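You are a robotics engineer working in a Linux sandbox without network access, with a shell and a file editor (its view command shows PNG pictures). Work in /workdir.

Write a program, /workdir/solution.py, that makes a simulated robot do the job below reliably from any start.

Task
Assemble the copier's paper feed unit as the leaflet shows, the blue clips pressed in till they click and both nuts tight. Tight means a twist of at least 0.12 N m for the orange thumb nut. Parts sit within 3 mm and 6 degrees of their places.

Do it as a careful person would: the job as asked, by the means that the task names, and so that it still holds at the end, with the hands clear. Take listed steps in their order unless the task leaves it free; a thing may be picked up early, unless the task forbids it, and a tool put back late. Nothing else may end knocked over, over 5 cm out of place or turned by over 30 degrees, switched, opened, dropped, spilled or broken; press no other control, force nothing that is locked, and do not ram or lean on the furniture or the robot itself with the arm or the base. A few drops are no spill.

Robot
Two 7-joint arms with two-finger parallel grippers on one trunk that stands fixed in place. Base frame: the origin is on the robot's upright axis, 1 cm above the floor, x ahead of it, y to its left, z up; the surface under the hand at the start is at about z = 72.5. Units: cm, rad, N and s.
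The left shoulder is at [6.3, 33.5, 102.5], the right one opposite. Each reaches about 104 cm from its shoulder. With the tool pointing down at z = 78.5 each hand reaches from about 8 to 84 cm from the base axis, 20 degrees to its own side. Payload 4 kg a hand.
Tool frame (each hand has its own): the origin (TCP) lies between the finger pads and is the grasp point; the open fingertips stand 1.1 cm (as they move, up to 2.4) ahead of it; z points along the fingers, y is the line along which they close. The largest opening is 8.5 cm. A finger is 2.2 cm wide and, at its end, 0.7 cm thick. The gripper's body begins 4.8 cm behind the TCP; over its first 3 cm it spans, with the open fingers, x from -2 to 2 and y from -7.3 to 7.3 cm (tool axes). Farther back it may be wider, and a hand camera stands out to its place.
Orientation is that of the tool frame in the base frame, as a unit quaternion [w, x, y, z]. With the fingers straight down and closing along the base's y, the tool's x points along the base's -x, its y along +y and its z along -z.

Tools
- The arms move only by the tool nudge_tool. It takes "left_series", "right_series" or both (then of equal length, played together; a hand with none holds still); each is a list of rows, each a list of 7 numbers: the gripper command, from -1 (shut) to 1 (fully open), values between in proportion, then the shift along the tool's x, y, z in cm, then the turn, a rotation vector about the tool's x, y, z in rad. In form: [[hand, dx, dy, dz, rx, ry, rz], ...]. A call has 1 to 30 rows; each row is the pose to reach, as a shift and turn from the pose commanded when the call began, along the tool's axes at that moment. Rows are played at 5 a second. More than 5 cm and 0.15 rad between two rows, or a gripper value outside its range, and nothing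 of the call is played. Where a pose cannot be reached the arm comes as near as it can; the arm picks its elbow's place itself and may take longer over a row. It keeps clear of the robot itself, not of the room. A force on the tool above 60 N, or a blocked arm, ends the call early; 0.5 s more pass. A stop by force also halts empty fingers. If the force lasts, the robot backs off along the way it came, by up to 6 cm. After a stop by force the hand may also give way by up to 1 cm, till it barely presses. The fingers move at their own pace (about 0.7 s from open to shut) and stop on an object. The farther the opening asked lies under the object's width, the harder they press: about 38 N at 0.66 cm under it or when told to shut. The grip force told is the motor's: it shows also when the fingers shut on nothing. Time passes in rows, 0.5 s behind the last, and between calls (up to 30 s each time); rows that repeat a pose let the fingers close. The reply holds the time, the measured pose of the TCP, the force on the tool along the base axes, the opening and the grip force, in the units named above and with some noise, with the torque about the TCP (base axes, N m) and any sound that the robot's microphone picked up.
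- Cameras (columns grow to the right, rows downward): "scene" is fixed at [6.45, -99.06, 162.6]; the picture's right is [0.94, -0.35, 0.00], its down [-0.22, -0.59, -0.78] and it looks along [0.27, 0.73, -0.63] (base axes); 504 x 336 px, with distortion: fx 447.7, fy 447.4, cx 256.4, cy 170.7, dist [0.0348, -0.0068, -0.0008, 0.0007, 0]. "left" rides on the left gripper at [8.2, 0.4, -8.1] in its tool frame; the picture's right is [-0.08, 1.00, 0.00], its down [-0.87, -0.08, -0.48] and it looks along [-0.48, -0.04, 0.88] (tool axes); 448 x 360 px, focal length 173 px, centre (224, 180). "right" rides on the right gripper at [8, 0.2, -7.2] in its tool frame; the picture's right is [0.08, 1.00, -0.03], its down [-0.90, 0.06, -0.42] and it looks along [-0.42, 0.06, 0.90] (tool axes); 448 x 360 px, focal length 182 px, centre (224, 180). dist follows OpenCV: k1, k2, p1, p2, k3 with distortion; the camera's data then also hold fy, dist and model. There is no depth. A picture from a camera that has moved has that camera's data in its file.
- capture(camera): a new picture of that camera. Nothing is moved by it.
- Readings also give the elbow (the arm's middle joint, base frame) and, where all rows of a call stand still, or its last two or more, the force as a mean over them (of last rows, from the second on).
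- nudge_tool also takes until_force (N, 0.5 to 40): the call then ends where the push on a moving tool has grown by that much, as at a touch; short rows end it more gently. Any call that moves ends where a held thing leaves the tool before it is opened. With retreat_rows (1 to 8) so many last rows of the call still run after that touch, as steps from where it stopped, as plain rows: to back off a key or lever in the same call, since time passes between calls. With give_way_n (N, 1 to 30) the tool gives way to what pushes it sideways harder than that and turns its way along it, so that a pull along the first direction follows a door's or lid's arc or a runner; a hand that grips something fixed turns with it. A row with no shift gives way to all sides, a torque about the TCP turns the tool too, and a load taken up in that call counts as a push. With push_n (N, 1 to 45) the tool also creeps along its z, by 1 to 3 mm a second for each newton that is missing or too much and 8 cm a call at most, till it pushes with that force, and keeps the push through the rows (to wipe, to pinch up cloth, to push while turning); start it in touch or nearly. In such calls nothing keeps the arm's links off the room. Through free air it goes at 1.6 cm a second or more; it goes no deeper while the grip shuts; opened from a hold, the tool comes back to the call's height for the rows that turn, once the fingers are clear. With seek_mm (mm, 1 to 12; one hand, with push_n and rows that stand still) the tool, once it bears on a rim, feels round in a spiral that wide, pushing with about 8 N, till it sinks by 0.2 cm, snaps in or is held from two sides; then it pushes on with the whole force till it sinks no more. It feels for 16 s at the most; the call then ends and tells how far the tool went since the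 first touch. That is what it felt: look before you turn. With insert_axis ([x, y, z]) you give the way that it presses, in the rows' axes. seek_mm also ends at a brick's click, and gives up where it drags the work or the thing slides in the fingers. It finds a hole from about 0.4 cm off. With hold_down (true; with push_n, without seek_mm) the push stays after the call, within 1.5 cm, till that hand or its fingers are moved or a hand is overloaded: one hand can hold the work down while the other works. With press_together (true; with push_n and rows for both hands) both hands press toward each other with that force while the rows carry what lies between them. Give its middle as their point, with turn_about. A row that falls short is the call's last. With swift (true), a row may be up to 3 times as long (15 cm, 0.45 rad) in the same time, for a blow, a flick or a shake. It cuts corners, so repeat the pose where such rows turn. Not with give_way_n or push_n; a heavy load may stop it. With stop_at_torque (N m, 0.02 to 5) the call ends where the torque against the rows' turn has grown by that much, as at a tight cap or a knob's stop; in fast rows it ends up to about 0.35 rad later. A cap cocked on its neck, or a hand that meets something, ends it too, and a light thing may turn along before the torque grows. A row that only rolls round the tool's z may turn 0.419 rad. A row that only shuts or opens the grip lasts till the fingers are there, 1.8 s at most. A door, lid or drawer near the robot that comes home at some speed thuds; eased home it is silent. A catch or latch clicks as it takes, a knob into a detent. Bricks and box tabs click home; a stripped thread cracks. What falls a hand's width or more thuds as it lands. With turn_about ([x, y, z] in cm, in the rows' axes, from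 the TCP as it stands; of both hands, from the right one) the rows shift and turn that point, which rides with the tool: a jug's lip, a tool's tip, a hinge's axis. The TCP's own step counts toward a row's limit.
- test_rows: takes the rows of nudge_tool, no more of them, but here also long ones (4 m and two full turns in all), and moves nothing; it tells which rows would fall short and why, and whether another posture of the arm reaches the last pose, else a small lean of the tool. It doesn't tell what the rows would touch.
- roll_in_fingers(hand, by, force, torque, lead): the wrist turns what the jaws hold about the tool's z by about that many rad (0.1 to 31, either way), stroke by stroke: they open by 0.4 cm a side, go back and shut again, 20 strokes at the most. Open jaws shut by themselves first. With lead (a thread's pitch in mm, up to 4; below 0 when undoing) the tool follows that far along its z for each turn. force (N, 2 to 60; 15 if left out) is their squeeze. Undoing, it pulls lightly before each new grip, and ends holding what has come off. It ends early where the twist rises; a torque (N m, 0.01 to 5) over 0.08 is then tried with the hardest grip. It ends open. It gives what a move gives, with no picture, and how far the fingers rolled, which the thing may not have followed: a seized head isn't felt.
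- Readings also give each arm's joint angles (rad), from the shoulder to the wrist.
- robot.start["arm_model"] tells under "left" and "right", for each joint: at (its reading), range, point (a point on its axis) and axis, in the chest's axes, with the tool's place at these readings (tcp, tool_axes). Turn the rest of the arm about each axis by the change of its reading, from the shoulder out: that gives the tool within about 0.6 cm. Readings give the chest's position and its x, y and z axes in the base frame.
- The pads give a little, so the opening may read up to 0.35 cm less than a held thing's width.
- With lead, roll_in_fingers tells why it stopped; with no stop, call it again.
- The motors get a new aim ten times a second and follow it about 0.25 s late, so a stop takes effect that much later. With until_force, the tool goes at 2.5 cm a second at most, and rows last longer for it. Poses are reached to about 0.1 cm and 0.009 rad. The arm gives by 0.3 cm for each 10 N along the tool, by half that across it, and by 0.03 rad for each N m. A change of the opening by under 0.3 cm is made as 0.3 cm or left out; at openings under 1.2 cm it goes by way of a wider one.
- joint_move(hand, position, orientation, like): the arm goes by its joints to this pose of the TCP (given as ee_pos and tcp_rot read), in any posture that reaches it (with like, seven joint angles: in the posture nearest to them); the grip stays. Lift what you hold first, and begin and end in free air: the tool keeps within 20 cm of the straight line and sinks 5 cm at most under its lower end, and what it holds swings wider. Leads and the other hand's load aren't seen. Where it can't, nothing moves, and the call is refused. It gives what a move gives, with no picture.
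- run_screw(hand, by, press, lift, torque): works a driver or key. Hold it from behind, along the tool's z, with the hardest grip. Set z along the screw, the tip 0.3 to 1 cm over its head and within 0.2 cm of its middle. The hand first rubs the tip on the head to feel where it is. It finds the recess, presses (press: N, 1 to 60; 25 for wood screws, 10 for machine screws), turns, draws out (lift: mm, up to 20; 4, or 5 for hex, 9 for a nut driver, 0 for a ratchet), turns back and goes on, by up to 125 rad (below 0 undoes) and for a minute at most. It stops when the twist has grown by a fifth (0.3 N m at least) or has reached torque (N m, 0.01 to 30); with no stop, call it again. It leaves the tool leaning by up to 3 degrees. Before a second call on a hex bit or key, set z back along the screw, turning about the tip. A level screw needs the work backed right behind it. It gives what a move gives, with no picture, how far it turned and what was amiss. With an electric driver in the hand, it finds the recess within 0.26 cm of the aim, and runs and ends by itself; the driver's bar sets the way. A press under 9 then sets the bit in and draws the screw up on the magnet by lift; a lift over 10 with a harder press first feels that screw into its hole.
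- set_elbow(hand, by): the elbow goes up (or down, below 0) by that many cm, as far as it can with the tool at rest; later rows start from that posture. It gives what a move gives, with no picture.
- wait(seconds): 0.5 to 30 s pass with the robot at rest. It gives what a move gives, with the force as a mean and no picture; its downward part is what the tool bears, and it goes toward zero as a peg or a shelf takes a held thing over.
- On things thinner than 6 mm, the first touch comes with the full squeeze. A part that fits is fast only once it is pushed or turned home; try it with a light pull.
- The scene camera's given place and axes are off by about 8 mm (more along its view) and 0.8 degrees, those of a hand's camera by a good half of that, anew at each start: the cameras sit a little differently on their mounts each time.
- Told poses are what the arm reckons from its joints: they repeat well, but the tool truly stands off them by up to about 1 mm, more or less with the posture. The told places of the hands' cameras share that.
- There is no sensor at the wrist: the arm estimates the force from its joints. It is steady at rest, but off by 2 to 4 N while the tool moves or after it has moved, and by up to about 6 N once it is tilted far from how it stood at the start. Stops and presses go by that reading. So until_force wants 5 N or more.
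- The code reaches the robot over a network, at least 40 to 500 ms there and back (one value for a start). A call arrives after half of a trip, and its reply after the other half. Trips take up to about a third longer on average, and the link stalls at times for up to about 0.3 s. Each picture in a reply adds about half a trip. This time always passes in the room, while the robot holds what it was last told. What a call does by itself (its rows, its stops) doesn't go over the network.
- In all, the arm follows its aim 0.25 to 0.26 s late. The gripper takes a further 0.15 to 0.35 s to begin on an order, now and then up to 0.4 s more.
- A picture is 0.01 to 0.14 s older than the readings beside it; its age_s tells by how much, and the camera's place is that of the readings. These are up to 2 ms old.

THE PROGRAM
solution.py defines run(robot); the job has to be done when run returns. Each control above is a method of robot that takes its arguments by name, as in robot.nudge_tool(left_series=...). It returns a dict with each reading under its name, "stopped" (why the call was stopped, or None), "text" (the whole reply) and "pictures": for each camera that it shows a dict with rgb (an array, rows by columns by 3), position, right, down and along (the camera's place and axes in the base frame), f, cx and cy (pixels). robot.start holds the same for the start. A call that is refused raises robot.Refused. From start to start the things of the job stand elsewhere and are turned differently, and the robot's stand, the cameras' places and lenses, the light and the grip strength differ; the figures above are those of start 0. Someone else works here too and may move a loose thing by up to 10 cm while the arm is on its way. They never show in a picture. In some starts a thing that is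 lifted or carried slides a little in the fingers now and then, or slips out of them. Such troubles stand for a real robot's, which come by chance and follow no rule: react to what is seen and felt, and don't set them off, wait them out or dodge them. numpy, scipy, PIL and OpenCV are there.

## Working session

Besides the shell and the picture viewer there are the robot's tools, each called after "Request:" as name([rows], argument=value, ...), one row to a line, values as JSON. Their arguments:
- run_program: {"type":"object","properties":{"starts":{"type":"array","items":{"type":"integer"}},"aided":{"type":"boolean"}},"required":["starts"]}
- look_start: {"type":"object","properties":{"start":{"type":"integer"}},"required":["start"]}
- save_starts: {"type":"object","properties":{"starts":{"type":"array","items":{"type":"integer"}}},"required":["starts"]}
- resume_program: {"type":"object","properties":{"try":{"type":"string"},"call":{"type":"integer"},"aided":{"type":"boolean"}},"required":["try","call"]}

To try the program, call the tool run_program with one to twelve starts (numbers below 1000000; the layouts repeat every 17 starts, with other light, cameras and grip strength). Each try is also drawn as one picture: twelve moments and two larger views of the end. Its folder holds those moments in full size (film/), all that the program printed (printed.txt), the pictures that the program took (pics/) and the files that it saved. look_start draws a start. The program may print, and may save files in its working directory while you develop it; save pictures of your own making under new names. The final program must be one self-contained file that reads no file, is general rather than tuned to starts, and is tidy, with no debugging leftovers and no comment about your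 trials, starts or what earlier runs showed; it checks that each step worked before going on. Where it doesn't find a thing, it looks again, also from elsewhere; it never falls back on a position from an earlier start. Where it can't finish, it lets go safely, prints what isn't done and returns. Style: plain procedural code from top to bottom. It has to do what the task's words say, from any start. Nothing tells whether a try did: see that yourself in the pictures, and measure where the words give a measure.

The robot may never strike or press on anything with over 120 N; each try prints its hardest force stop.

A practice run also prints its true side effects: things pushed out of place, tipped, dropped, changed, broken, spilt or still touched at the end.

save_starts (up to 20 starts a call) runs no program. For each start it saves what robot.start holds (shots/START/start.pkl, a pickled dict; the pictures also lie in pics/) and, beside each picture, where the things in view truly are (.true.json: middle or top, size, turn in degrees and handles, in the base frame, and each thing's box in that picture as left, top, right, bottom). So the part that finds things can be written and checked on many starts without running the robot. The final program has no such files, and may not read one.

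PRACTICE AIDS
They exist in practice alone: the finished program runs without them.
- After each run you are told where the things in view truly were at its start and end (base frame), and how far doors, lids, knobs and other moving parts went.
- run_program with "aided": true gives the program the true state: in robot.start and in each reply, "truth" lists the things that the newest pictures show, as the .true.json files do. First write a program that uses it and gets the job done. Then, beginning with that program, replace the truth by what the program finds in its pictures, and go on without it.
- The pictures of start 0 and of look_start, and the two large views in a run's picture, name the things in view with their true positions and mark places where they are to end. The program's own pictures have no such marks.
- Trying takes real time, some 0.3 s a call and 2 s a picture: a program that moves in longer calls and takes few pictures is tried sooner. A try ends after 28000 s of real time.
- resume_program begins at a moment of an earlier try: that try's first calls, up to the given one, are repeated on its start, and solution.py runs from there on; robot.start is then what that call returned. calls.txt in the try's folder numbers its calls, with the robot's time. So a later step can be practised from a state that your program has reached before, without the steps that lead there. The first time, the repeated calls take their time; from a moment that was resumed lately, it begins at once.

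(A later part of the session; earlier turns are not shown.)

```bash
cd /workdir && cat src/s1*.py src/s2*.py
```

```text
"""Assembles the copier's paper feed unit. Units: cm, rad, N. Poses are 4 x 4 matrices.

The frame's own axes: x to the robot's right, y away from the robot, z up from the board.
"""
from contextlib import suppress
from itertools import islice, product
from types import SimpleNamespace as Record

import cv2
import numpy as np
from numpy.linalg import inv, norm
from scipy.spatial.transform import Rotation

X, Y, Z = np.eye(3)
DOWN = np.diag([-1.0, 1.0, -1.0, 1.0])
job = Record()


# ---------------------------------------------------------------- poses

def unit(v):
    return v / np.maximum(norm(v, axis=-1, keepdims=True), 1e-12)


def shift(v):
    pose = np.eye(4)
    pose[:3, 3] = v
    return pose


def turn(v):
    pose = np.eye(4)
    pose[:3, :3] = cv2.Rodrigues(np.array(v, float))[0]
    return pose


def nudged(x):
    return shift(x[:3]) @ turn(x[3:6])


def at(pose):
    return pose[:3, 3].copy()


def attitude(pose):
    return shift(-at(pose)) @ pose


def turned(pose, v):
    """The pose turned about base axes through its own origin."""
    return shift(at(pose)) @ turn(v) @ attitude(pose)


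def turn_of(pose):
    return Rotation.from_matrix(pose[:3, :3]).as_rotvec()


def angle_of(pose):
    return np.arccos(np.clip(np.trace(pose) / 2 - 1, -1, 1))


def lean_of(pose):
    return np.arccos(np.clip(-pose[2, 2], -1, 1))


def backed(pose, distance):
    return pose @ shift(-Z * distance)


def swing(a, b):
    """The shortest turn that takes direction a to direction b."""
    return unit(np.cross(a, b)) * np.arctan2(norm(np.cross(a, b)), a @ b)


def heading(v):
    return np.arctan2(v[1], v[0])


def apply(pose, points):
    return np.asarray(points, float) @ pose[:3, :3].T + pose[:3, 3]


def grid(*axes):
    return np.stack(np.meshgrid(*axes, indexing="ij"), -1).reshape(-1, len(axes)).astype(float)


def span(half, step):
    return np.arange(-round(half / step), round(half / step) + 1) * step


# ---------------------------------------------------------------- shapes

def prism(colour, corners, low, high, axis=2):
    """A convex solid: its planes, and its edges as (start, end, one face's normal, the other's)."""
    corners = np.asarray(corners, float)
    low, high = sorted((low, high))

    def lift(flat, height):
        return np.roll(np.c_[flat, np.full(len(flat), height)], axis + 1, 1)

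    along = np.roll(corners, -1, 0) - corners
    side = lift(unit(along[:, ::-1] * [1, -1]), 0.0)
    side *= np.sign(side[0] @ lift(corners - corners.mean(0), 0.0)[0])
    up, foot, top = lift(0 * corners, 1.0), lift(corners, low), lift(corners, high)
    edges = [(foot, np.roll(foot, -1, 0), side, -up), (top, np.roll(top, -1, 0), side, up),
             (foot, top, side, np.roll(side, 1, 0))]
    return Record(colour=colour, normals=np.r_[side, up[:1], -up[:1]], offsets=np.r_[(side * foot).sum(1), high, -low],
                  edges=np.vstack([np.stack(e, 1) for e in edges]))


def box(colour, x0, x1, y0, y1, z0, z1):
    return prism(colour, [(x0, y0), (x1, y0), (x1, y1), (x0, y1)], z0, z1)


def slab(colour, x, y, z0, z1):
    return box(colour, -x, x, -y, y, z0, z1)


def rod(colour, radius, low, high, axis=2, centre=(0, 0), sides=24):
    angle = np.arange(sides) * 2 * np.pi / sides
    return prism(colour, centre + radius * np.c_[np.cos(angle), np.sin(angle)], low, high, axis)


def hole(radius, face, centre=(0, 0)):
    return rod("hole", radius, face * 1.01, face * 1.02, centre=centre, sides=16)


def outside(shape, points):
    """How far each point lies outside the shape; below zero inside."""
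    return np.maximum.reduceat(points @ shape.normals.T - shape.offsets, shape.first, axis=1).min(1)


def blocked(shape, points, eye, margin=-0.003):
    """Whether the shape cuts the line of sight from each point to the eye."""
    height = points @ shape.normals.T - shape.offsets - margin
    rate = (eye - points) @ shape.normals.T + 1e-12
    cut = -height / rate
    enter = np.maximum.reduceat(np.where(rate < 0, cut, 0), shape.first, axis=1)
    leave = np.minimum.reduceat(np.where(rate > 0, cut, 1), shape.first, axis=1)
    return (enter < leave).any(1)


def make_shape(solids, gap, scale=1.0):
    """Joins solids and sets points along the edges of the whole."""
    shape = Record(normals=np.vstack([s.normals for s in solids]),
                   offsets=scale * np.concatenate([s.offsets for s in solids]),
                   first=np.cumsum([0] + [len(s.offsets) for s in solids[:-1]]))
    start, end, one, other = np.vstack([s.edges for s in solids]).transpose(1, 0, 2)
    length = norm(end - start, axis=1)
    count = np.maximum(1, np.round(length / gap)).astype(int)
    edge = np.repeat(np.arange(len(count)), count)
    share = np.concatenate([(np.arange(c) + 0.5) / c for c in count])[:, None]
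    points = scale * (start[edge] * (1 - share) + end[edge] * share)
    filled = sum(outside(shape, points + 0.004 * (a * one[edge] + b * other[edge])) < 0
                 for a, b in ((1, 1), (1, -1), (-1, 1)))
    real = filled % 2 == 0
    edge = edge[real]
    shape.points, shape.hollow, shape.one, shape.other = points[real], filled[real] == 2, one[edge], other[edge]
    shape.steps = scale * ((end - start) / count[:, None])[edge]
    shape.smooth = (shape.one * shape.other).sum(1) > 0.8
    shape.colours = np.repeat([s.colour for s in solids], [len(s.edges) for s in solids])[edge]
    shape.corners = scale * np.unique(start, axis=0)
    shape.low, shape.high = shape.corners.min(0), shape.corners.max(0)
    shape.by_colour = {}
    for colour in {s.colour for s in solids}:
        same = [s for s in solids if s.colour == colour]
        shape.by_colour[colour] = shape if len(same) == len(solids) else make_shape(same, 10, scale)
    return shape


SIDES = (-1, 1)
WALL_X, WALL_TOP, SLOT_Y, SLOT_FLOOR, STUD_X, POST_TOP, STUD_TOP = 9.5, 4.8, 2.4, 2.4, 6.8, 5.45, 6.7
SLOTS = [(a * WALL_X, b * SLOT_Y) for a in SIDES for b in SIDES]
SEATS = {  # where the parts go, in the leaflet's order
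    "spring": [(0, -SLOT_Y, 1.2)],
    "pad": [(0, -SLOT_Y, 2.1)],
    "bearing": [(x, y, 3.3) for x, y in SLOTS],
    "green shaft": [(0, -SLOT_Y, 3.8)],
    "black shaft": [(0, SLOT_Y, 3.8)],
    "clip": [(x, y, 5.22) for x, y in SLOTS],
    "guide": [(0, 0, 6.03)],
    "nut": [(a * STUD_X, 0, 6.6) for a in SIDES],
}
LONG, ROUND = ("green shaft", "black shaft", "guide"), ("spring", "nut")


def frame_solids():
    solids = [slab("steel", 12.8, 5.2, 0, 0.6), rod("black", 0.34, 0.6, 1.4, centre=(0, -SLOT_Y), sides=12)]
    for a in SIDES:
        wall = a * (WALL_X - 0.4), a * (WALL_X + 0.4)
        solids += [box("black", *wall, -4.8, 4.8, 0.6, SLOT_FLOOR),
                   box("black", *wall, -1.54, 1.54, SLOT_FLOOR, WALL_TOP),
                   box("black", a * 2.05, a * 2.4, -SLOT_Y - 1.3, -SLOT_Y + 1.3, 0.6, 2.3),
                   rod("steel", 0.52, 0.6, POST_TOP, centre=(a * STUD_X, 0), sides=6),
                   rod("steel", 0.25, POST_TOP, STUD_TOP, centre=(a * STUD_X, 0), sides=12)]
        for b in SIDES:
            solids += [box("black", *wall, b * 3.26, b * 4.8, SLOT_FLOOR, WALL_TOP),
                       box("black", a * 1.51, a * 2.05, b * 0.95 - SLOT_Y, b * 1.3 - SLOT_Y, 0.6, 2.3)]
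    return solids


def fixture_solids():
    """The wooden blocks, rests and strips on the board."""
    solids = [box("wood", -4.2, -3.8, -11.2, -10.8, 0, 0.9), box("wood", 2.8, 5.2, -11.6, -10.4, 0, 0.8)]
    solids += [box("wood", x - 0.5, x + 0.5, 0.6, 3.2, 0, 0.9) for x in (-29.2, -19.6)]
    for a in SIDES:
        solids += [box("wood", -6, 6, a * 5.2, a * 5.9, 0, 0.5), box("wood", a * 12.8, a * 13.6, -3, 3, 0, 0.5)]
        solids += [box("wood", a * (x - 0.4), a * (x + 0.4), 8.2, 10.8, 0, 3.2) for x in (19.5, 34)]
        solids += [box("wood", a * (x - 0.7), a * (x + 0.7), y - 0.25, y + 0.25, 0, 0.5)
                   for x in (18.5, 24) for y in (-3.8, -6.25)]
    return solids


def room_solids():
    """The board, the table and the leaflet on its stand."""
    return [box("wood", -40, 40, -18.4, 15.5, -3, 0), slab("wood", 90, 60, -30, -0.6),
            prism("white", [(18, -1), (38.5, 29), (48, -1)], -26.5, 26.5, 0)]


def shaft_solids(colour, rollers):
    solids = [rod("steel", 0.4, -10.75, 11.7, 0, sides=16), rod("white", 2.35, 10.75, 11.35, 0, sides=32)]
    solids += [rod("steel", 0.65, a * 8.3, a * 8.65, 0, sides=16) for a in SIDES]
    return solids + [rod(colour, 1.29, low, high, 0) for low, high in rollers]


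def part_solids():
    bearing = [slab("white", 0.46, 0.8, -0.9, 0.1)]
    for a in SIDES:
        bearing += [box("white", -0.46, 0.46, a * 0.445, a * 0.8, 0.1, 0.9),
                    box("white", a * 0.46, a * 0.755, -1.1, 1.1, -0.9, 0.1)]
        bearing += [box("white", a * 0.46, a * 0.755, b * 0.445, b * 1.1, 0.1, 0.9) for b in SIDES]
    return {
        "spring": [rod("steel", 0.66, -0.6, 0.6), hole(0.48, 0.6), hole(0.48, -0.6)],
        "pad": [slab("black", 2.0, 0.9, -0.3, 0.2), slab("cork", 1.8, 0.8, 0.2, 0.3)],
        "bearing": bearing,
        "green shaft": shaft_solids("green", [(-1.68, 1.68)]),
        "black shaft": shaft_solids("black", [(-5.33, -3.08), (3.08, 5.33)]),
        "clip": [slab("blue", 0.68, 1.5, -0.42, -0.06), slab("blue", 0.57, 0.88, -0.06, 0.96),
                 slab("blue", 0.36, 0.78, -0.96, -0.42)],
        "guide": [slab("grey", 8.2, 1.5, -0.58, -0.17), slab("grey", 3.98, 0.19, -0.17, 0.58)]
                 + [hole(0.27, -0.16, (a * STUD_X, 0)) for a in SIDES],
        "nut": [rod("orange", 0.99, -0.25, 0.74, sides=32), rod("orange", 0.65, -0.74, -0.25),
                hole(0.28, 0.74), hole(0.28, -0.74)],
    }


def fingertip(opening):
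    """How far the fingertips stand ahead of the TCP."""
    return np.sqrt(5.75 ** 2 - (opening / 2 - 0.57) ** 2) - 3.3


def finger_solids(opening):
    tip, inner = fingertip(opening), opening / 2
    return [box("black", -1.07, 0.9, a * inner, a * (inner + 0.75), tip - 3.75, tip - 0.05) for a in SIDES]


def hand_solids(opening):
    tip, inner = fingertip(opening), opening / 2
    solids = [box("black", -2.0, 2.0, -3.8, 3.8, -10.3, -5.0), rod("black", 4.0, -14, -9.5, sides=12)]
    for a in SIDES:
        def side(corners, half):
            return prism("black", np.array(corners) * [a, 1], -half, half, 0)
        solids += [box("black", -1.1, 1.1, a * inner, a * (inner + 0.8), tip - 3.75, tip),
                   box("black", -0.8, 0.8, a * (inner + 0.8), a * (inner + 1.45), tip - 3.75, tip - 1.2),
                   side([(inner + 0.1, tip - 3.75), (inner + 1.4, tip - 3.2), (inner + 3.2, tip - 4.7),
                         (7.0, -5.8 - 0.65 * inner), (3.0, -9.0), (inner + 0.1, tip - 5.0)], 1.35),
                   side([(inner + 0.15, tip - 3.85), (inner + 1.35, tip - 3.85), (2.0, -7.8), (0.6, -7.8)], 1.95)]
    return solids


def arm_solids(opening, lens):
    """The gripper with its camera and the wrist behind it."""
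    return hand_solids(opening) + [
        box("black", -5.3, -2, -2, 2, -12, -8.2), box("white", 0, 8, -4.6, 4.6, -18, -12.5),
        box("black", 3, lens[0] + 2.4, lens[1] - 1.6, lens[1] + 1.6, -12.5, lens[2] + 0.3),
        rod("white", 5.0, -36, -13, sides=8)]


# ---------------------------------------------------------------- pictures

BARE_BOARD = np.array([p for p in grid(span(34, 2), span(14, 1) - 1.5, [0]) if abs(p[0]) > 14 or abs(p[1]) > 7])


def make_view(arm, picture):
    """A picture with the tool's pose and the maps that shapes are matched against."""
    tool = shift(arm.offset) @ told_pose(picture) @ inv(arm.told_mount)
    opening = round(max(job.reply[arm.name + "_gripper_width"], 0.0), 2)
    image = cv2.GaussianBlur(np.asarray(picture["rgb"], np.float32), (0, 0), 0.5) * arm.balance
    return Record(arm=arm, tool=tool, opening=opening, image=image, f=picture["f"], maps={},
                  centre=np.array([picture["cx"], picture["cy"]]) - 0.5, hand=make_shape(hand_solids(opening), 10))


def told_pose(picture):
    u, _, vt = np.linalg.svd(np.array([picture["right"], picture["down"], picture["along"]]).T)
    pose = shift(picture["position"])
    pose[:3, :3] = u @ vt
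    return pose


def snap(arm):
    return make_view(arm, job.robot.capture(camera=arm.name)["pictures"][arm.name])


def camera(view):
    return view.tool @ view.arm.mount


def pixels(view, seen):
    """Where points given in the camera's axes show in the picture."""
    return seen[..., :2] / np.maximum(seen[..., 2:], 0.5) * view.f + view.centre


def in_sight(view, seen, margin=0.1):
    """Which of these points lie in the picture and are not behind the gripper."""
    good = (seen[:, 2] > 2) & (np.abs(pixels(view, seen) - view.centre) < view.centre - 3).all(1)
    good[good] = ~blocked(view.hand, apply(view.arm.mount, seen[good]), at(view.arm.mount), margin)
    return good


def sample(image, uv, mode=cv2.INTER_LINEAR):
    return cv2.remap(image, uv.astype(np.float32), None, mode, borderMode=cv2.BORDER_REPLICATE)


def ramp(value, low, high):
    return np.clip((value - low) / (high - low), 0, 1)


def on_board(view, image):
    """The image's values where it shows the board."""
    seen = apply(inv(camera(view)) @ job.frame.pose, BARE_BOARD)
    return np.append(sample(image, pixels(view, seen)[None])[0][in_sight(view, seen)], np.median(image[:180:4, ::4]))


def likeness(view, colour):
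    """How much each pixel looks like a colour, from 0 to 1; None for colours that tell nothing."""
    if colour not in view.maps:
        r, g, b = view.image.transpose(2, 0, 1) + 10
        level = np.median(g[:180:4, ::4])
        if colour == "black":
            like = ramp(np.maximum(r, b) / level, 0.75, 0.3)
        elif colour == "hole":
            like = ramp(g / level, 1.0, 0.3)
        elif colour == "blue":
            like = ramp((b - r) / (b + r), 0.08, 0.3)
        elif colour == "green":
            like = ramp((g - np.maximum(r, b)) / g, 0.04, 0.2)
        elif colour == "orange":
            like = ramp((r - g) / (r + g), 0.04, 0.2) * ramp((r - b) / (r + b), 0.2, 0.45)
        elif colour == "glint":
            contrast = cv2.morphologyEx(np.log(b), cv2.MORPH_GRADIENT, np.ones((7, 7)))
            like = likeness(view, "pale") * ramp(contrast, 0.2, 0.45)
        elif colour == "streaky":
            closed, opened = (cv2.morphologyEx(b, way, np.ones((7, 7))) for way in (cv2.MORPH_CLOSE, cv2.MORPH_OPEN))
            like = ramp(np.log(closed / opened), 0, 1)
        elif colour == "warm":
            like = ramp((r - b) / (r + b), 0.17, 0.27)
        elif " or " in colour:
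            like = np.maximum(*(likeness(view, name) for name in colour.split(" or ")))
        elif colour == "pale":
            tint = cv2.GaussianBlur((b - r) / (b + r), (0, 0), 0.8)
            like = ramp(tint - np.median(on_board(view, tint)), 0.025, 0.07) * ramp(tint, 0.25, 0.15)
        else:
            like = None
        view.maps[colour] = like
    return view.maps[colour]


def outline(shape, view, placed, screens=()):
    """The edge points of a shape, placed in the camera's axes, that the picture shows."""
    eye = at(inv(placed))
    sight = unit(eye - shape.points)
    one, other = (sight * shape.one).sum(1), (sight * shape.other).sum(1)
    i = np.flatnonzero(np.where(shape.smooth, one * other < 0, (one > 0) | (other > 0) | shape.hollow))
    i = i[in_sight(view, apply(placed, shape.points[i]))]
    i = i[~blocked(shape, shape.points[i], eye)]
    for screen in screens:
        to_screen = inv(screen.pose) @ camera(view)
        i = i[~blocked(screen.shape, apply(to_screen @ placed, shape.points[i]), at(to_screen), 0.1)]
    points, out = shape.points[i], unit(shape.one[i] + shape.other[i])
    uv = pixels(view, apply(placed, points))
    along = pixels(view, apply(placed, points + shape.steps[i])) - uv
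    normal = unit(along[:, ::-1] * [1, -1])
    normal[((pixels(view, apply(placed, points + 0.01 * out)) - uv) * normal).sum(1) < 0] *= -1
    rim = one[i] * other[i] < 0
    for colour, same in shape.by_colour.items():
        k = rim & (shape.colours[i] == colour)
        rim[k] = ~blocked(same, eye + 5 * (points[k] + 0.05 * out[k] - eye), eye)
    return Record(points=points, uv=uv, normal=normal, length=norm(along, axis=1), rim=rim, colours=shape.colours[i])


def select(edge, keep):
    return Record(**{name: value[keep] for name, value in vars(edge).items()})


def find_edges(view, edge, reach):
    """For each edge point: how far along its normal the picture has an edge, and how clear that is."""
    steps = span(reach + 1, 0.5)
    lines = edge.uv[:, None] + steps[:, None] * edge.normal[:, None]
    aside = 0.8 * edge.normal[:, None, ::-1] * [1, -1]
    profile = sum(sample(view.image, lines + k * aside, cv2.INTER_CUBIC) for k in (-1, 0, 1)) / 3
    slope = norm(profile[:, 2:] - profile[:, :-2], axis=2) / np.sqrt(3)
    merit = slope[:, 1:-1] * ((slope[:, 1:-1] >= slope[:, 2:]) & (slope[:, 1:-1] > slope[:, :-2]))
    for colour in set(edge.colours[edge.rim]):
        like, k = likeness(view, colour), edge.rim & (edge.colours == colour)
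        if like is not None:
            inner, outer = (sample(like, lines[k, 2:-2] + d * edge.normal[k, None]) for d in (-1.3, 1.3))
            merit[k] *= ramp(inner - outer, 0, 0.2)
    best = (np.sqrt(merit) * np.exp(-0.5 * (steps[2:-2] / reach) ** 2)).argmax(1)
    rows = np.arange(len(best))
    a, b, c = (slope[rows, best + k] for k in range(3))
    peak = np.clip(0.25 * (a - c) / np.minimum(a - 2 * b + c, -1e-6), -0.25, 0.25)
    glare = 0.09 * np.sign((profile[rows, best + 3] - profile[rows, best + 1]).sum(1))
    return steps[best + 2] + peak + glare, ramp(merit[rows, best], 2, 20)


def adjust(sights, place, spread, reaches, x=None):
    """Finds the numbers x that lay outlines on the pictures' edges.

    sights: (view, function that gives the outline of a placed shape); place(x): the placing for each sight;
    spread: how far each number is expected to lie from zero. Also gives the share of edge points that agree.
    """
    x = np.zeros(len(spread)) if x is None else x
    prior = np.asarray(spread, float) ** -2
    agree = np.zeros(len(sights))
    for reach in reaches:
        placed = np.array(place(x))
        change = np.array([(np.array(place(x + 1e-5 * e)) - placed)[:, :3] / 1e-5 for e in np.eye(len(x))])
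        rows = []
        for k, (view, trace) in enumerate(sights):
            edge = trace(view, placed[k])
            if len(edge.uv):
                miss, clear = find_edges(view, edge, reach)
                seen = apply(placed[k], edge.points)
                pull = np.c_[edge.normal, -(edge.normal * seen[:, :2]).sum(1) / seen[:, 2]] * view.f / seen[:, 2:]
                lever = pull[:, :, None] * np.c_[edge.points, np.ones(len(seen))][:, None]
                rows.append((lever.reshape(-1, 12) @ change[:, k].reshape(-1, 12).T, miss,
                             clear * np.minimum(edge.length, 2), np.full(len(miss), k)))
        if not rows:
            break
        slope, miss, weight, owner = (np.concatenate(column) for column in zip(*rows))
        step = np.zeros(len(x))
        for width in max(0.3, reach / 5) * np.array([4, 2, 1.5, 1, 1, 1]):
            w = 2 * weight / (1 + ((miss - slope @ step) / width) ** 2)
            step = np.linalg.solve(slope.T @ (slope * w[:, None]) + np.diag(prior), slope.T @ (w * miss) - prior * x)
        x = x + step
        fits = (np.abs(miss - slope @ step) < 0.7) & (weight > 0.1)
        agree = np.bincount(owner, fits, len(sights)) / np.maximum(np.bincount(owner, None, len(sights)), 20)
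    return x, agree


# ---------------------------------------------------------------- the cameras and the frame

def finger_outline(view, placed):
    bare = Record(**{**vars(view), "hand": make_shape(hand_solids(view.opening)[:1], 10)})
    edge = outline(make_shape(finger_solids(view.opening), 0.1), bare, placed)
    free = (edge.points[:, 2] > fingertip(view.opening) - 0.6) | (np.abs(edge.points[:, 1]) < view.opening / 2 + 0.01)
    return select(edge, edge.rim & free)


def frame_outline(view, placed):
    """The black rims of the frame that its parts leave in sight."""
    moved = camera(view) @ placed @ inv(job.frame.pose)
    screens = [Record(shape=part.shape, pose=moved @ part.pose) for part in job.parts
               if norm(at(part.pose - job.frame.pose)) < 20]
    edge = outline(job.frame.shape, view, placed, screens)
    return select(edge, edge.rim & (edge.colours == "black"))


def mount_from_fingers(view):
    """Corrects the camera's place on the hand by where the fingers show in its picture."""
    arm = view.arm
    edge = finger_outline(view, inv(arm.mount))
    offsets = grid(span(0.9, 0.1), span(0.9, 0.1), span(3.6, 0.15))
    uv = pixels(view, apply(inv(arm.mount), edge.points) - offsets[:, None])
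    shade = np.log(cv2.GaussianBlur(view.image.mean(2), (0, 0), 1.0) + 30)
    score = np.minimum(sample(shade, uv + 2 * edge.normal) - sample(shade, uv - 2 * edge.normal), 0.5).mean(1)
    rough = arm.mount @ shift(offsets[score.argmax()])
    x, agree = adjust([(view, finger_outline)], lambda x: [inv(rough @ shift(x))], [0.3] * 3, [3, 2, 1.5])
    if agree[0] > 0.6:
        arm.mount = rough @ shift(x)
    return agree[0]


def frame_guesses(view, height):
    """Poses in which the frame's walls would explain the black patches of a picture from afar."""
    dark = np.r_[grid([-9.2, 9.2], span(4, 1), [1.5]), grid([-9.2, 9.2], [-3.9, -0.8, 0.8, 3.9], [3.7]),
                 grid([-2.1, 2.1], [-3.2, -2.6, -2.0, -1.4], [1.4])]
    light = np.r_[grid(span(4, 2), [1.5, 3.5], [0.6]), grid([-9.2, 9.2], [-7.5, 8.5], [0]),
                  grid([-14.5, 14.5, -4.6, 4.6], [-3.5, -1.5], [0.6])]
    shade = cv2.GaussianBlur(likeness(view, "black"), (0, 0), 1.2)
    spots = grid(np.arange(25, 90, 0.6), span(36, 0.6), [height])
    spots = spots[in_sight(view, apply(inv(camera(view)), spots), 1.0)]
    guesses = []
    for yaw in -np.pi / 2 + span(0.56, 0.07):
        a, b = (sample(shade, pixels(view, apply(inv(camera(view)), apply(turn(Z * yaw), p) + spots[:, None]))).mean(1)
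                for p in (dark, light))
        guesses.append(Record(pose=shift(spots[(a - b).argmax()]) @ turn(Z * yaw), score=(a - b).max()))
    return guesses


def spot_frame(view, height):
    """Finds the frame, anywhere or near where it last stood; gives how well it agrees, and its pose."""
    nearby = [job.frame.pose @ turn(Z * yaw) for yaw in span(0.2, 0.04)]
    found = []
    for guesses in (frame_guesses(view, height),
                    sweep(job.frame.shape, nearby, [view], grid(span(5, 0.2), span(5, 0.2), [0]), job.parts)):
        for guess in leading(guesses, 3):
            def pose(x):
                return shift(x[:3]) @ guess.pose @ turn(Z * x[3])
            x, agree = adjust([(view, frame_outline)], lambda x: [inv(camera(view)) @ pose(x)], [1, 1, 2, 0.1],
                              [6, 5, 4, 3, 2, 1.5])
            found.append((agree[0], pose(x)))
    return max(found, key=lambda f: f[0])
```

```bash
cd /workdir && cat src/s3*.py src/s4*.py | cut -c1-125 | head -c 29500
```

```text
# ---------------------------------------------------------------- moving

UPPER_ARM, FOREARM, WRIST_RANGE = 42.1, 31.4, (25.0, 73.0)
TABLE = 74.0  # a first guess at the height of the work


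class Setback(Exception):
    """A step did not work and has to be tried anew."""


def reading(arm, name):
    return np.array(job.reply[arm.name + "_" + name], float)


def measured(arm):
    pose = shift(reading(arm, "ee_pos") + arm.offset)
    pose[:3, :3] = Rotation.from_quat(np.roll(reading(arm, "tcp_rot"), -1)).as_matrix()
    return pose


def wrist(arm, pose):
    """Where the wrist stands from the shoulder."""
    return apply(pose, -30.9 * Z) - arm.shoulder


def twist(arm, pose):
    """About how far the wrist is rolled from the middle of its range."""
    return -arm.side * heading(wrist(arm, pose) @ pose[:3, :3])


def across(arm, pose):
    """How far the arm is swung across the chest."""
    return -arm.side * heading(wrist(arm, pose))


def bend(arm, pose):
    """How far the wrist is bent at least, wherever the elbow stands. Near zero, the wrist may flip over."""
    out = wrist(arm, pose)
    forearm = np.clip((out @ out + FOREARM ** 2 - UPPER_ARM ** 2) / (2 * FOREARM * norm(out)), -1, 1)
    return np.arccos(np.clip(pose[:3, 2] @ unit(out), -1, 1)) - np.arccos(forearm)


def in_range(arm, pose):
    return (WRIST_RANGE[0] + 0.3 < norm(wrist(arm, pose)) < WRIST_RANGE[1] - 0.3 and 0.15 < bend(arm, pose) < 1.85
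            and abs(twist(arm, pose)) < 2.85 - 0.5 * max(lean_of(pose) - 0.3, 0) and across(arm, pose) < 1.25)


def split(arm, pose):
    """The tool's position and lean, and the wrist's roll."""
    return np.r_[at(pose), swing(-Z, pose[:3, 2]), twist(arm, pose)]


def eased(arm, pose):
    """The pose, moved level where the wrist would be too near the shoulder or too far from it."""
    out = wrist(arm, pose)
    near, far = np.sqrt(np.maximum(np.square(WRIST_RANGE) - out[2] ** 2, 0))
    return shift(unit(out * [1, 1, 0]) * (np.clip(norm(out[:2]), near, far) - norm(out[:2]))) @ pose


def joined(arm, x):
    pose = eased(arm, nudged(x) @ DOWN)
    return pose @ turn(Z * arm.side * (x[6] - twist(arm, pose)))


def whole_turns(angle):
    return 2 * np.pi * round(angle / (2 * np.pi))


def path(arm, corners, step=4.5, turn_step=0.14, start=None):
    """Poses at most a step apart that lead through the corners without rolling the wrist past its stop."""
    poses = [arm.pose if start is None else start]
    marks = [split(arm, pose) for pose in poses + corners]
    if start is None:
        marks[0][6] += whole_turns(reading(arm, "joint angles")[6] - marks[0][6])
    for a, b, corner in zip(marks, marks[1:], corners):
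        if norm(b[:2] - a[:2]) < 6 and abs(b[6] - a[6]) > 5.9:
            b[6] -= whole_turns(b[6] - a[6])
        count = int(norm(b[:3] - a[:3]) / step) + 1
        for _ in range(8):
            leg = [joined(arm, x) for x in np.linspace(a, b, count + 1)[1:-1]] + [corner]
            moves = inv(poses[-1:] + leg[:-1]) @ leg
            excess = max(max(norm(at(move)) / step, angle_of(move) / turn_step) for move in moves)
            if excess <= 1:
                break
            count = min(int(count * excess) + 1, 150)
        poses += leg
    return poses[1:]


def series(arm, poses):
    grip = float(np.clip(arm.opening / 4.25 - 1, -1, 1))
    steps = inv(arm.pose) @ np.array(poses)
    return {arm.name + "_series": [[grip, *at(step).tolist(), *turn_of(step).tolist()] for step in steps]}


def play(arm, poses, **options):
    """Moves the tool through the poses and tells whether it got to the last one.

    arm.pose is the commanded pose, from which the next rows count; it is kept true by the noisy readings.
    """
    for first in range(0, len(poses), 21):
        batch = poses[first:first + 21]
        job.reply = job.robot.nudge_tool(**series(arm, batch), **options)
        job.sounds += str(job.reply.get("heard") or "")
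        stopped, error = job.reply["stopped"] or "", inv(batch[-1]) @ measured(arm)
        reached = not stopped and norm(at(error)) < 0.4 and angle_of(error) < 0.04
        if "row's line" in stopped and len(batch) > 1:
            way = unit(at(batch[-1]) - at(batch[-2]))
            arm.pose = shift(way * (way @ (at(measured(arm)) - at(batch[-1])))) @ batch[-1]
        elif reached and "push_n" not in options:
            free = not options and norm(at(batch[-1]) - at(arm.pose)) > 0.9
            trust = 0.3 if norm(at(error)) < 0.12 else 0.85 * free
            arm.pose = batch[-1] @ nudged(np.r_[trust * at(error), min(trust, 0.3) * turn_of(error)])
        else:
            arm.pose = measured(arm)
        if arm.held and reading(arm, "gripper_width") < arm.width - 0.25:
            raise Setback(f"the {arm.held.kind} slipped")
        if not reached:
            return False
    return True


def glide(arm, goal, step=4.5, **options):
    return play(arm, path(arm, [goal], step), **options)


def set_opening(arm, opening):
    arm.opening = opening
    play(arm, [arm.pose] * 2)
    return float(reading(arm, "gripper_width"))


def gap_between(shape, pose, thing):
    """About how far a placed shape is from a thing, up to 2 cm."""
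    gap = 2.0
    for a, b, change in ((shape, thing.shape, inv(thing.pose) @ pose), (thing.shape, shape, inv(pose) @ thing.pose)):
        points = apply(change, a.points)
        points = points[((points > b.low - 2) & (points < b.high + 2)).all(1)]
        gap = min(gap, outside(b, points).min()) if len(points) else gap
    return gap


def fits(shape, pose, margin, but=None):
    """Whether a placed shape keeps clear of everything. After setbacks, it may brush what is only roughly known."""
    daring = 0.1 * np.clip(job.setbacks - 1, 0, 3)
    return all(gap_between(shape, pose, thing) > margin + (thing.slack and thing.slack - daring)
               for thing in [job.room, job.frame, job.fixtures] + job.parts if thing is not but)


def hand_fits(arm, pose, opening, margin, but=None):
    opening = round(opening, 1)
    if opening not in arm.shapes:
        arm.shapes[opening] = make_shape(arm_solids(opening, at(arm.told_mount)), 0.8)
        arm.shapes[opening].points = np.r_[arm.shapes[opening].points, arm.shapes[opening].corners]
    return fits(arm.shapes[opening], pose, margin, but or arm.held)


def detour(part, start, goal):
    """Points, if any are needed, that lead a carried part round the frame rather than over it."""
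    def cost(points):
        way = apply(inv(job.frame.pose), [at(start), *points, at(goal)])[:, :2]
        over = (abs(np.linspace(way[:-1], way[1:], 40)) < [wide, 7]).all(2).mean(0)
        return norm(way[1:] - way[:-1], axis=1) @ (1 + 6 * over) + 3 * len(points)

    wide = 10 + 0.6 * part.shape.high[0]
    ring = apply(job.frame.pose, grid([-wide - 2.5, 0, wide + 2.5], [-9, 9], [0]))
    return min((points for count in range(3) for points in product(ring, repeat=count)), key=cost)


def route(arm, goal, start=None):
    """The corners of the way to a pose: up, across as low as is clear, and down."""
    origin = arm.pose if start is None else start
    by = detour(arm.held, origin, goal) if arm.held else ()
    now = reading(arm, "gripper_width")
    openings = [arm.width] if arm.held else np.linspace(arm.opening, now, int(abs(now - arm.opening) / 3 + 1.9))
    for level in job.frame.pose[2, 3] + np.array([6, 8, 10, 12, 14, 18, 22]):
        corners = [eased(arm, shift(Z * max(0, level - pose[2, 3])) @ pose)
                   for pose in (origin, *(shift(point) @ attitude(goal) for point in by), goal)]
        if all(hand_fits(arm, pose, opening, 0.7)
               and (not arm.held or fits(arm.held.shape, pose @ arm.in_hand, 0.7, arm.held))
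               for pose in path(arm, corners, 2, start=start)[len(path(arm, corners[:1], 2, start=start)):]
               for opening in openings):
            break
    return corners[int(level <= origin[2, 3]):len(corners) - int(level <= goal[2, 3])] + [goal]


def reachable(arm, corners):
    if min(bend(arm, pose) for pose in path(arm, corners, 8, 0.3)) < 0.08:
        return False
    try:
        return "fall short" not in job.robot.test_rows(**series(arm, path(arm, corners, 40, 1.3)))["text"]
    except job.robot.Refused:
        return False


def follow(arm, corners):
    """Moves through free air and tells whether the tool got there."""
    arrived = play(arm, path(arm, corners))
    if job.reply["stopped"]:
        arm.failed.append(corners[-1])
        job.frame_known = False
        raise Setback(f"the {arm.name} arm met something")
    return arrived


def travel(arm, goal):
    if not any(follow(arm, route(arm, goal)) for _ in range(2)):
        arm.failed.append(goal)
        raise Setback(f"the {arm.name} hand fell short")


def try_travel(arm, goal):
    corners = in_range(arm, goal) and route(arm, goal)
    return corners and reachable(arm, corners) and follow(arm, corners)


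def contorted(arm):
    angles = reading(arm, "joint angles")
    return max(abs(angles[[0, 2, 4]])) > 1.75 or angles[1] < -0.3 or angles[5] < 0


def park(arm):
    """Takes the hand aside, and there gives the arm its ordinary posture."""
    if norm(at(arm.pose) - at(arm.home)) > 1:
        play(arm, path(arm, route(arm, arm.home)))
    if contorted(arm):
        log("contorted", arm.name, reading(arm, "joint angles"))
        with suppress(job.robot.Refused):
            job.reply = job.robot.joint_move(hand=arm.name, position=at(arm.home).tolist(), orientation=[0, 1, 0, 0],
                                             like=[-0.4, 0.35, 0, 1.7, 0, 1.1, 0.4])
            arm.pose = measured(arm)
        log("now", reading(arm, "joint angles"), at(arm.pose), job.reply["stopped"])


def make_room(arm):
    for other in job.arms:
        if other is not arm or contorted(arm):
            park(other)


def viewpoint(arm, target, yaw, lean, distance, aside=0.0):
    """The tool's pose from which its camera sees the target clear of the fingers."""
    sight = unit(np.array([-0.3, aside, 0.95]))
    return shift(target) @ turn(Z * yaw) @ DOWN @ turn(-Y * lean) @ shift(-at(arm.mount) - distance * sight)


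# ---------------------------------------------------------------- calibration

def set_frame(pose, scale):
    """Places the frame and what stands round it. The known parts move along."""
    for part in job.parts:
        part.pose = pose @ inv(job.frame.pose) @ part.pose
    job.scale = scale
    job.frame = Record(pose=pose, slack=0, shape=make_shape(frame_solids(), 0.25, scale))
    job.room = Record(pose=pose, slack=0, shape=make_shape(room_solids(), 4, scale))
    job.fixtures = Record(pose=pose, slack=0.15, shape=make_shape(fixture_solids(), 0.5, scale))


def fit_frame(arm, views, spread, reaches):
    """Fits the camera's mount and the frame's pose and size to pictures taken from several sides."""
    mount, pose = arm.mount, job.frame.pose

    def frame_pose(x):
        return pose @ shift(x[6:9]) @ turn(Z * x[9])

    def place(x):
        to_camera, sized = inv(mount @ nudged(x)), frame_pose(x) @ np.diag([1 + x[10]] * 3 + [1])
        return [to_camera] + [to_camera @ inv(view.tool) @ shift(slack) @ sized
                              for view, slack in zip(views, x[11:].reshape(-1, 3))]

    x, agree = adjust([(views[0], finger_outline)] + [(view, frame_outline) for view in views], place,
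                      spread + [0.02] * 3 * len(views), reaches)
    arm.mount = mount @ nudged(x)
    set_frame(frame_pose(x), job.scale * (1 + x[10]))
    return agree[1:]


def white_balance(views):
    """The gains that make the frame's steel plate grey."""
    tints = []
    for view in views:
        seen = apply(inv(camera(view)) @ job.frame.pose, grid(span(4, 0.5), 1.8 + span(2, 0.5), [0.6]))
        colours = sample(view.image, pixels(view, seen)[None])[0][in_sight(view, seen)]
        tints += [c.mean() / c for c in colours if 40 < c.min() and c.max() < 235]
    return np.median(tints, 0).astype(np.float32) if tints else np.ones(3, np.float32)


def calibrate(arm, spread):
    """Looks at the frame from all sides; tells whether the pictures agree with it."""
    make_room(arm)
    arm.opening, views = 8.5, []
    for yaw, lean, distance in ((0, 0.05, 25), (0, 0.35, 24), (0.8, 0.1, 21), (1.57, 0.25, 23), (3.14, -0.3, 22),
                                (3.14, 0.1, 23), (4.7, -0.05, 22)):
        if try_travel(arm, viewpoint(arm, at(job.frame.pose) + 2 * Z, arm.side * yaw, lean, distance)):
            views.append(snap(arm))
            fit_frame(arm, views, spread, [10, 8, 6, 4, 3, 2])
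    if len(views) < 3:
        return False
    if not job.parts:
        arm.balance = arm.balance * white_balance(views)
    agree = fit_frame(arm, views, spread, [2, 1.5, 1.5])
    arm.sees_frame_at = at(job.frame.pose)
    return np.median(agree) > 0.6


def set_up(robot):
    job.robot, job.reply, job.arms, job.parts, job.in_vain = robot, robot.start, [], [], []
    job.sounds, job.setbacks, job.trouble, job.frame_known = "", 0, "it took too many moves", False
    job.mishaps = Setback, robot.Refused, ValueError, cv2.error
    set_frame(shift([-40, 0, 80]), 0.96)  # out of the way till it is found
    for name, side in (("right", -1), ("left", 1)):
        arm = Record(name=name, side=side, opening=8.5, balance=np.ones(3, np.float32), held=None,
                     offset=np.zeros(3), shapes={}, failed=[])
        arm.pose = measured(arm)
        arm.mount = arm.told_mount = inv(arm.pose) @ told_pose(robot.start["pictures"][name])
        arm.shoulder = (np.array(robot.start["arm_model"][name]["point"][1]) @ robot.start["chest axes"]
                        + robot.start["chest position"])
        arm.home = shift(arm.shoulder + [38, side * 16.5, -3]) @ turn(Z * np.pi) @ DOWN
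        job.arms.append(arm)
        mount_from_fingers(snap(arm))


def find_frame():
    """Finds the frame. As long as it is bare, it also shows its size and how both hand cameras sit."""
    (right, left), before = job.arms, job.frame.pose
    mount, anywhere = [0.2, 0.2, 0.3] + [0.015] * 3, [1, 1, 1, 0.05]
    if job.parts:
        looks = [(right, [1e-4] * 6 + anywhere + [1e-4])]
    else:
        looks = [(right, mount + anywhere + [0.04]), (left, mount + [0.1, 0.1, 0.1, 0.005, 0.001])]
    for x, y in ((55, -5), (45, 10), (65, 10), (45, -20), (65, -20), (55, 0)):
        agree, pose = spot_frame(snap(right), TABLE)
        if agree > 0.55:
            set_frame(pose, job.scale)
            if all(calibrate(arm, spread) for arm, spread in looks):
                break
        make_room(right)
        try_travel(right, viewpoint(right, [x, y, TABLE], -np.pi / 2, 0, 32))
    else:
        set_frame(before, job.scale)
        raise Setback("the frame is not to be seen")
    gap = at(job.frame.pose) - right.sees_frame_at  # the two arms reckon their places a little differently
    right.offset, right.pose = right.offset + gap, shift(gap) @ right.pose
    job.shapes = {kind: make_shape(solids, 0.25 if kind in LONG else 0.14, job.scale)
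                  for kind, solids in part_solids().items()}
    job.frame_known, job.last_seen = True, at(job.frame.pose)


# ---------------------------------------------------------------- finding the parts

CELL = 0.15
MAP_X, MAP_Y = span(54, CELL), span(25, CELL) - 3
UPRIGHT, ON_HEAD, ON_END, ON_SIDE = 0 * X, np.pi * X, np.pi / 2 * X, np.pi / 2 * Y
TIPS = "tips"  # set down this way, a part tips into a better one
WEDGED = "wedged"  # a part stands this way only between other things
RESTS = {  # how each kind can lie, best first, with the turn about the vertical after which it looks the same
    "spring": [(UPRIGHT, 0), (0.5 * X, TIPS), (ON_END, np.pi)],
    "pad": [(UPRIGHT, np.pi), (0.95 * X, TIPS), (1.33 * Y, TIPS), (ON_END, 2 * np.pi), (ON_HEAD, np.pi)],
    "bearing": [(UPRIGHT, np.pi), (ON_END, 2 * np.pi), (ON_SIDE, 2 * np.pi), (ON_HEAD, np.pi)],
    "green shaft": [(UPRIGHT, 2 * np.pi)],
    "black shaft": [(UPRIGHT, 2 * np.pi)],
    "clip": [(UPRIGHT, np.pi), (1.68 * Y, 2 * np.pi), (ON_HEAD, np.pi), (2.11 * X, 2 * np.pi)],
    "guide": [(UPRIGHT, np.pi), (0.95 * X, TIPS), (ON_END, WEDGED), (2.62 * X, 2 * np.pi), (2.92 * X, TIPS),
              (ON_HEAD, np.pi)],
    "nut": [(UPRIGHT, 0), (ON_END, 2 * np.pi), (ON_HEAD, 0)],
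}
CUES = {  # what gives a kind away from above: a likeness, the solids that have it and their height; the least match
    "green shaft": ("green", "green", 3.0, 6.0),
    "black shaft": ("black", "black", 3.0, 6.0),
    "guide": ("pale", "grey", 1.2, 12.5),
    "clip": ("blue", "blue", 0.8, 2.8),
    "nut": ("orange", "orange", 1.0, 1.2),
    "pad": ("warm or black", "cork", 1.3, 6.5),
    "bearing": ("glint", "white", 1.3, 2.8),
    "spring": ("glint", "steel", 0.8, 0.7),
}


def edge_maps(view, colour):
    """For 16 outward directions: how much each pixel looks like an edge, or like the rim of a colour."""
    if ("edges", colour) not in view.maps:
        image = view.image if colour is None else likeness(view, colour)
        gx, gy = (cv2.Sobel(image, cv2.CV_32F, d, 1 - d) / 8 for d in (1, 0))
        slopes = [cv2.addWeighted(gx, np.cos(a), gy, np.sin(a), 0) for a in np.arange(8) * np.pi / 8]
        if colour is None:
            strength = np.sqrt(np.einsum("kijc,kijc->kij", slopes, slopes) / 3)
            strength = np.maximum(strength - np.roll(strength, 4, 0), 0)
            maps = np.tile(strength / (strength + 7), (2, 1, 1))
        else:
            maps = np.clip(3 * np.r_[slopes, -np.array(slopes)], 0, 1)
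        view.maps["edges", colour] = np.pad((255 * maps).astype(np.uint8), ((0, 0), (40, 40), (40, 40)))
    return view.maps["edges", colour]


def face_match(pose, view, offsets):
    """How well the face that the pad turns to the camera has its colour."""
    facing = unit(at(camera(view)) - at(pose)) @ pose[:3, 2]
    points = apply(pose, grid(span(1.4, 0.7), span(0.5, 0.5), [0.28 * np.sign(facing)])) + offsets[:, None]
    like = likeness(view, "warm" if facing > 0 else "pale or black")
    return 7 * abs(facing) * (sample(like, pixels(view, apply(inv(camera(view)), points))).mean(1) - 0.5)


def match(shape, pose, view, offsets, screens):
    """How well the shape matches the picture when it is shifted by each offset: about its matching outline, in cm."""
    to_camera = inv(camera(view))
    edge = outline(shape, view, to_camera @ pose, screens)
    middle = apply(to_camera, at(pose))
    moves = pixels(view, apply(to_camera, at(pose) + offsets)) - pixels(view, middle)
    reach = min(int(np.abs(moves).max()) + 1, 40)
    u, v = np.round(edge.uv).astype(int).T + 40 - reach
    weight = (edge.length * middle[2] / view.f).astype(np.float32)
    score = np.zeros((2 * reach + 1,) * 2, np.float32)
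    for colour in [None] + [c for c in set(edge.colours) if likeness(view, c) is not None]:
        k = weight > 0 if colour is None else edge.rim & (edge.colours == colour)
        windows = np.lib.stride_tricks.sliding_window_view(edge_maps(view, colour), score.shape, (1, 2))
        direction = np.round(heading(edge.normal[k].T) * 8 / np.pi).astype(int) % 16
        score += np.tensordot(weight[k], windows[direction, v[k], u[k]], 1) / 255 - 0.25 * weight[k].sum()
    score = sample(score, (moves + reach)[None])[0]
    return score + face_match(pose, view, offsets) if "cork" in shape.by_colour else score


def overlap(shape, pose, view, colour):
    """How far a small part's silhouette and the patch of its colour coincide, from 0 to 1."""
    placed = inv(camera(view)) @ pose
    rays = at(placed) + grid(span(2, 0.1), span(2, 0.1), [0])
    rays = rays[in_sight(view, rays)]
    u, v = np.round(pixels(view, rays)).astype(int).T
    inside, coloured = blocked(shape, apply(inv(placed), 2 * rays), at(inv(placed))), likeness(view, colour)[v, u] > 0.2
    return (inside & coloured).sum() / max((inside | coloured).sum(), 1)


def refine(shape, pose, views, spread, reaches=(3, 2, 1.5), screens=()):
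    """The pose near a given one that fits the pictures best, its match, and the share of its outline that agrees."""
    def moved(x):
        return shift(x[:3]) @ turned(pose, x[3:])

    def trace(view, placed):
        return outline(shape, view, placed, screens)

    to_cameras = [inv(camera(view)) for view in views]
    x, agree = adjust([(view, trace) for view in views], lambda x: to_cameras @ moved(x), spread, reaches)
    score = np.mean([match(shape, moved(x), view, np.zeros((1, 3)), screens) for view in views])
    for colour in {"blue", "orange"} & set(shape.by_colour):
        score += 15 * np.mean([max(overlap(shape, moved(x), view, colour) - 0.6, 0) for view in views])
    return Record(pose=moved(x), score=score, agree=agree.mean())


def best(fits):
    return max(fits, key=lambda fit: fit.score)


def leading(fits, count):
    return sorted(fits, key=lambda fit: -fit.score)[:count]


def neighbours(spot, radius, but=None):
    """The frame and the known parts near a spot."""
    return [thing for thing in [job.frame] + job.parts if thing is not but
            and outside(thing.shape, apply(inv(thing.pose), [spot]))[0] < radius]


def sweep(shape, poses, views, offsets, screens=()):
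    """Each pose, shifted by the offset at which it matches best."""
    scores = [sum(match(shape, pose, view, offsets, screens) for view in views) for pose in poses]
    return [Record(pose=shift(offsets[s.argmax()]) @ pose, score=s.max()) for pose, s in zip(poses, scores)]


def clutter(shape, pose, view, screens):
    """The share of a part's surroundings that is neither plain board nor a known thing."""
    angle, eye = np.arange(24) * np.pi / 12, at(camera(view))
    ring = at(pose) + (shape.high.max() * 1.4 + 0.6) * np.c_[np.cos(angle), np.sin(angle), 0 * angle]
    for screen in screens:
        ring = ring[~blocked(screen.shape, apply(inv(screen.pose), 2 * ring - eye), apply(inv(screen.pose), eye), 0.3)]
    seen = apply(inv(camera(view)), ring)
    u, v = pixels(view, seen[in_sight(view, seen, 0.3)]).astype(int).T
    share = likeness(view, "pale or black")[v, u].sum() / len(angle)
    return share * (1 if (inv(job.frame.pose) @ pose)[1, 3] > -18 else 0.3)  # the floor shows past the near edge


def paler_inside(shape, pose, view, screens):
    """The share of a part's rim that is pale inside and not outside."""
    edge = outline(shape, view, inv(camera(view)) @ pose, screens)
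    if not edge.rim.any():
        return 0.0
    inner, outer = (sample(likeness(view, "pale"), (edge.uv + d * edge.normal)[None])[0] for d in (-3, 3))
    return max((inner - outer)[edge.rim].mean(), 0.0)


def likeness_at(pose, views, colour):
    """How much the pictures look like a colour round a pose."""
    patch = grid(span(0.45, 0.15), span(0.45, 0.15), [0])
    return np.mean([sample(likeness(view, colour), pixels(view, apply(inv(camera(view)), at(pose)) + patch)[None])
                    for view in views])


def floor_gap(shape, pose):
    """How far a part hovers over the table, the board or the frame."""
    foot = np.r_[at(pose)[:2], apply(pose, shape.corners)[:, 2].min()]
    return min(outside(thing.shape, apply(inv(thing.pose), [foot]))[0] for thing in (job.room, job.frame))


def resting_guesses(kind, spot, views, screens):
    """The few best rough poses of a part that rests level at about a spot."""
    shape, offsets = job.shapes[kind], grid(span(1, 0.1), span(1, 0.1), np.arange(-0.6, 1.1, 0.2))
    guesses = []
    for rest, period in RESTS[kind]:
        middle = shift(spot - Z * apply(turn(rest), shape.corners)[:, 2].min())
        count = 0 if period in (TIPS, WEDGED) else int(period / max(0.22 / shape.high.max(), 0.05)) + 1
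        tried = sweep(shape, [middle @ turn(Z * k * period / count) @ turn(rest) for k in range(count)], views,
                      offsets, screens)
        guesses += [t for k, t in enumerate(tried) if t is best([t, tried[k - 1], tried[(k + 1) % count]])]
    if kind == "guide" and covers(job.frame, [spot], 0)[0]:  # between the shafts it may stand at any angle
        rolled = [shift(spot + Z) @ attitude(job.frame.pose) @ turn(X * roll) for roll in span(3, 0.2)]
        guesses += leading(sweep(shape, rolled, views, offsets, screens), 3)
    return leading(guesses, 2 + len(RESTS[kind]))


def leaning_guesses(kind, guesses, known, views, screens):
    """The few best rough poses of a part that may lean on something."""
    size = job.shapes[kind].high.max()
    if kind in LONG:
        tilted = [guess.pose @ turn(Y * pitch) for guess in guesses for pitch in span(0.36, 0.06)]
    else:
        tilted = [turned(guess.pose, turn(Z * k * np.pi / 3)[:3, 0] * 0.35 / size)
                  for guess in guesses for k in range(6)]
    offsets = grid(*[span(0.35 + 0.05 * size, 0.1)] * 3)
    return leading(guesses + sweep(job.shapes[kind], [*known, *tilted], views, offsets, screens), 3)


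def credit(kind, fit, views, screens):
    """A fit's score, corrected by what tells this kind from the things that look like it."""
    shape, score = job.shapes[kind], fit.score
    if CUES[kind][0] == "glint":
        score -= 10 * min(clutter(shape, fit.pose, view, screens) for view in views)
        score -= 10 * max(likeness_at(fit.pose, views, "blue") - 0.3, 0)
    if kind == "spring":
        score += 5 * (likeness_at(fit.pose, views, "streaky") - 0.38)
    if kind == "pad":
        score += 8 * (fit.agree - 0.6)
    if kind == "guide" and covers(job.frame, [at(fit.pose)], 0)[0]:  # the frame's steel is as pale as the guide
        score *= ramp(fit.agree, 0.45, 0.85) * all(gap_between(shape, fit.pose, thing) > -0.4 for thing in screens)
    elif kind == "guide":
        score *= 0.25 + np.mean([paler_inside(shape, fit.pose, view, screens) for view in views])
    return score * min(26 / min(norm(at(camera(view)) - at(fit.pose)) for view in views), 1) ** 3


def recognise(kind, spot, views, known=()):
    """The best way to explain the pictures by a part of this kind that rests at a spot, or is near a known pose."""
    shape, screens = job.shapes[kind], neighbours(spot, 4)
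    guesses = resting_guesses(kind, spot, views, screens)
    fit = max((refine(shape, guess.pose, views, [0.3, 0.3, 0.2, 1e-4, 1e-4, 0.2], (4, 3, 2, 1.5), screens)
               for guess in guesses),
              key=lambda fit: fit.score + 4 * min(floor_gap(shape, fit.pose) + 0.4, 0) * (kind not in LONG))
    if kind != "spring":
        leaning = best(refine(shape, guess.pose, views, [0.3] * 6, (4, 3, 2, 2, 1.5), screens)
                       for guess in leaning_guesses(kind, guesses, known, views, screens))
        fit = leaning if leaning.score > 1.1 * fit.score + 0.2 else fit
    gap = floor_gap(shape, fit.pose)
    if kind not in LONG and -0.55 < gap < 0.4:
        fit.pose = refine(shape, shift(-Z * gap) @ fit.pose, views, [0.3, 0.3, 0.005, 1e-4, 1e-4, 0.2],
                          screens=screens).pose
    if "shaft" in kind:
        fit.pose = fit.pose @ turn(-X * np.arctan2(fit.pose[2, 1], fit.pose[2, 2]))
    return Record(kind=kind, shape=shape, pose=fit.pose, score=credit(kind, fit, views, screens), agree=fit.agree,
                  seat=None, slack=0.15)


def clarity(view, points):
    """How well a picture shows each point: best from near and from above."""
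    seen = apply(inv(camera(view)), points)
    u, v = pixels(view, seen).T
    inside = ramp(np.minimum(np.minimum(v, view.centre[1] + 28 - v), view.centre[0] - abs(u - view.centre[0])), 0, 20)
    return inside * (20 * (camera(view)[2, 3] - points[:, 2]) / (seen ** 2).sum(1)) ** 3


def plan_map(views, colour, height):
    """A colour's likeness on a level above the board, seen from above."""
    points = apply(job.frame.pose, grid(MAP_X, MAP_Y, [height]))
    total, weights = 0, 0.03
    for view in views:
        weight = clarity(view, points).reshape(len(MAP_X), -1)
        uv = pixels(view, apply(inv(camera(view)), points)).reshape(len(MAP_X), -1, 2)
        total, weights = total + weight * sample(likeness(view, colour), uv), weights + weight
    return (total / weights).astype(np.float32)


def covers(thing, spots, margin):
    """Which spots lie over or under a thing."""
    corners = apply(inv(job.frame.pose) @ thing.pose, thing.shape.corners)[:, :2].astype(np.float32)
    middle, size, angle = cv2.minAreaRect(corners)
    local = apply(turn(-Z * np.radians(angle)) @ inv(job.frame.pose @ shift([*middle, 0])), spots)
    return (abs(local[:, :2]) < np.array(size) / 2 + margin).all(1)


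def likely_spots(kind, cue, views, count, floor):
    """The spots, at a height above the board, on which a part of this kind seems to rest and no known part does."""
    _, colour, height, _ = CUES[kind]
    body, cells = job.shapes[kind].by_colour[colour], apply(job.frame.pose, grid(MAP_X, MAP_Y, [floor]))
    like, vivid = plan_map(views, cue, floor + height), cue in ("green", "blue", "orange")
    for part in job.parts:
        if part.kind == kind or (part.seat is None and not vivid):
            like[covers(part, cells, 0.5).reshape(like.shape)] = 0
    if floor == 0 and not vivid:
        like[covers(job.frame, cells, 0.5).reshape(like.shape)] = 0
    if floor > 0 and kind not in LONG:
        like[~covers(job.frame, cells, 1.5).reshape(like.shape)] = 0
    if cue == "glint":
        dull = plan_map(views, "pale or black", height)
        like *= 1 - cv2.dilate(cv2.morphologyEx(dull, cv2.MORPH_OPEN, np.ones((31, 1))), np.ones((3, 3)))
    size = span(body.high[:2].max() + 1.5, CELL)
```

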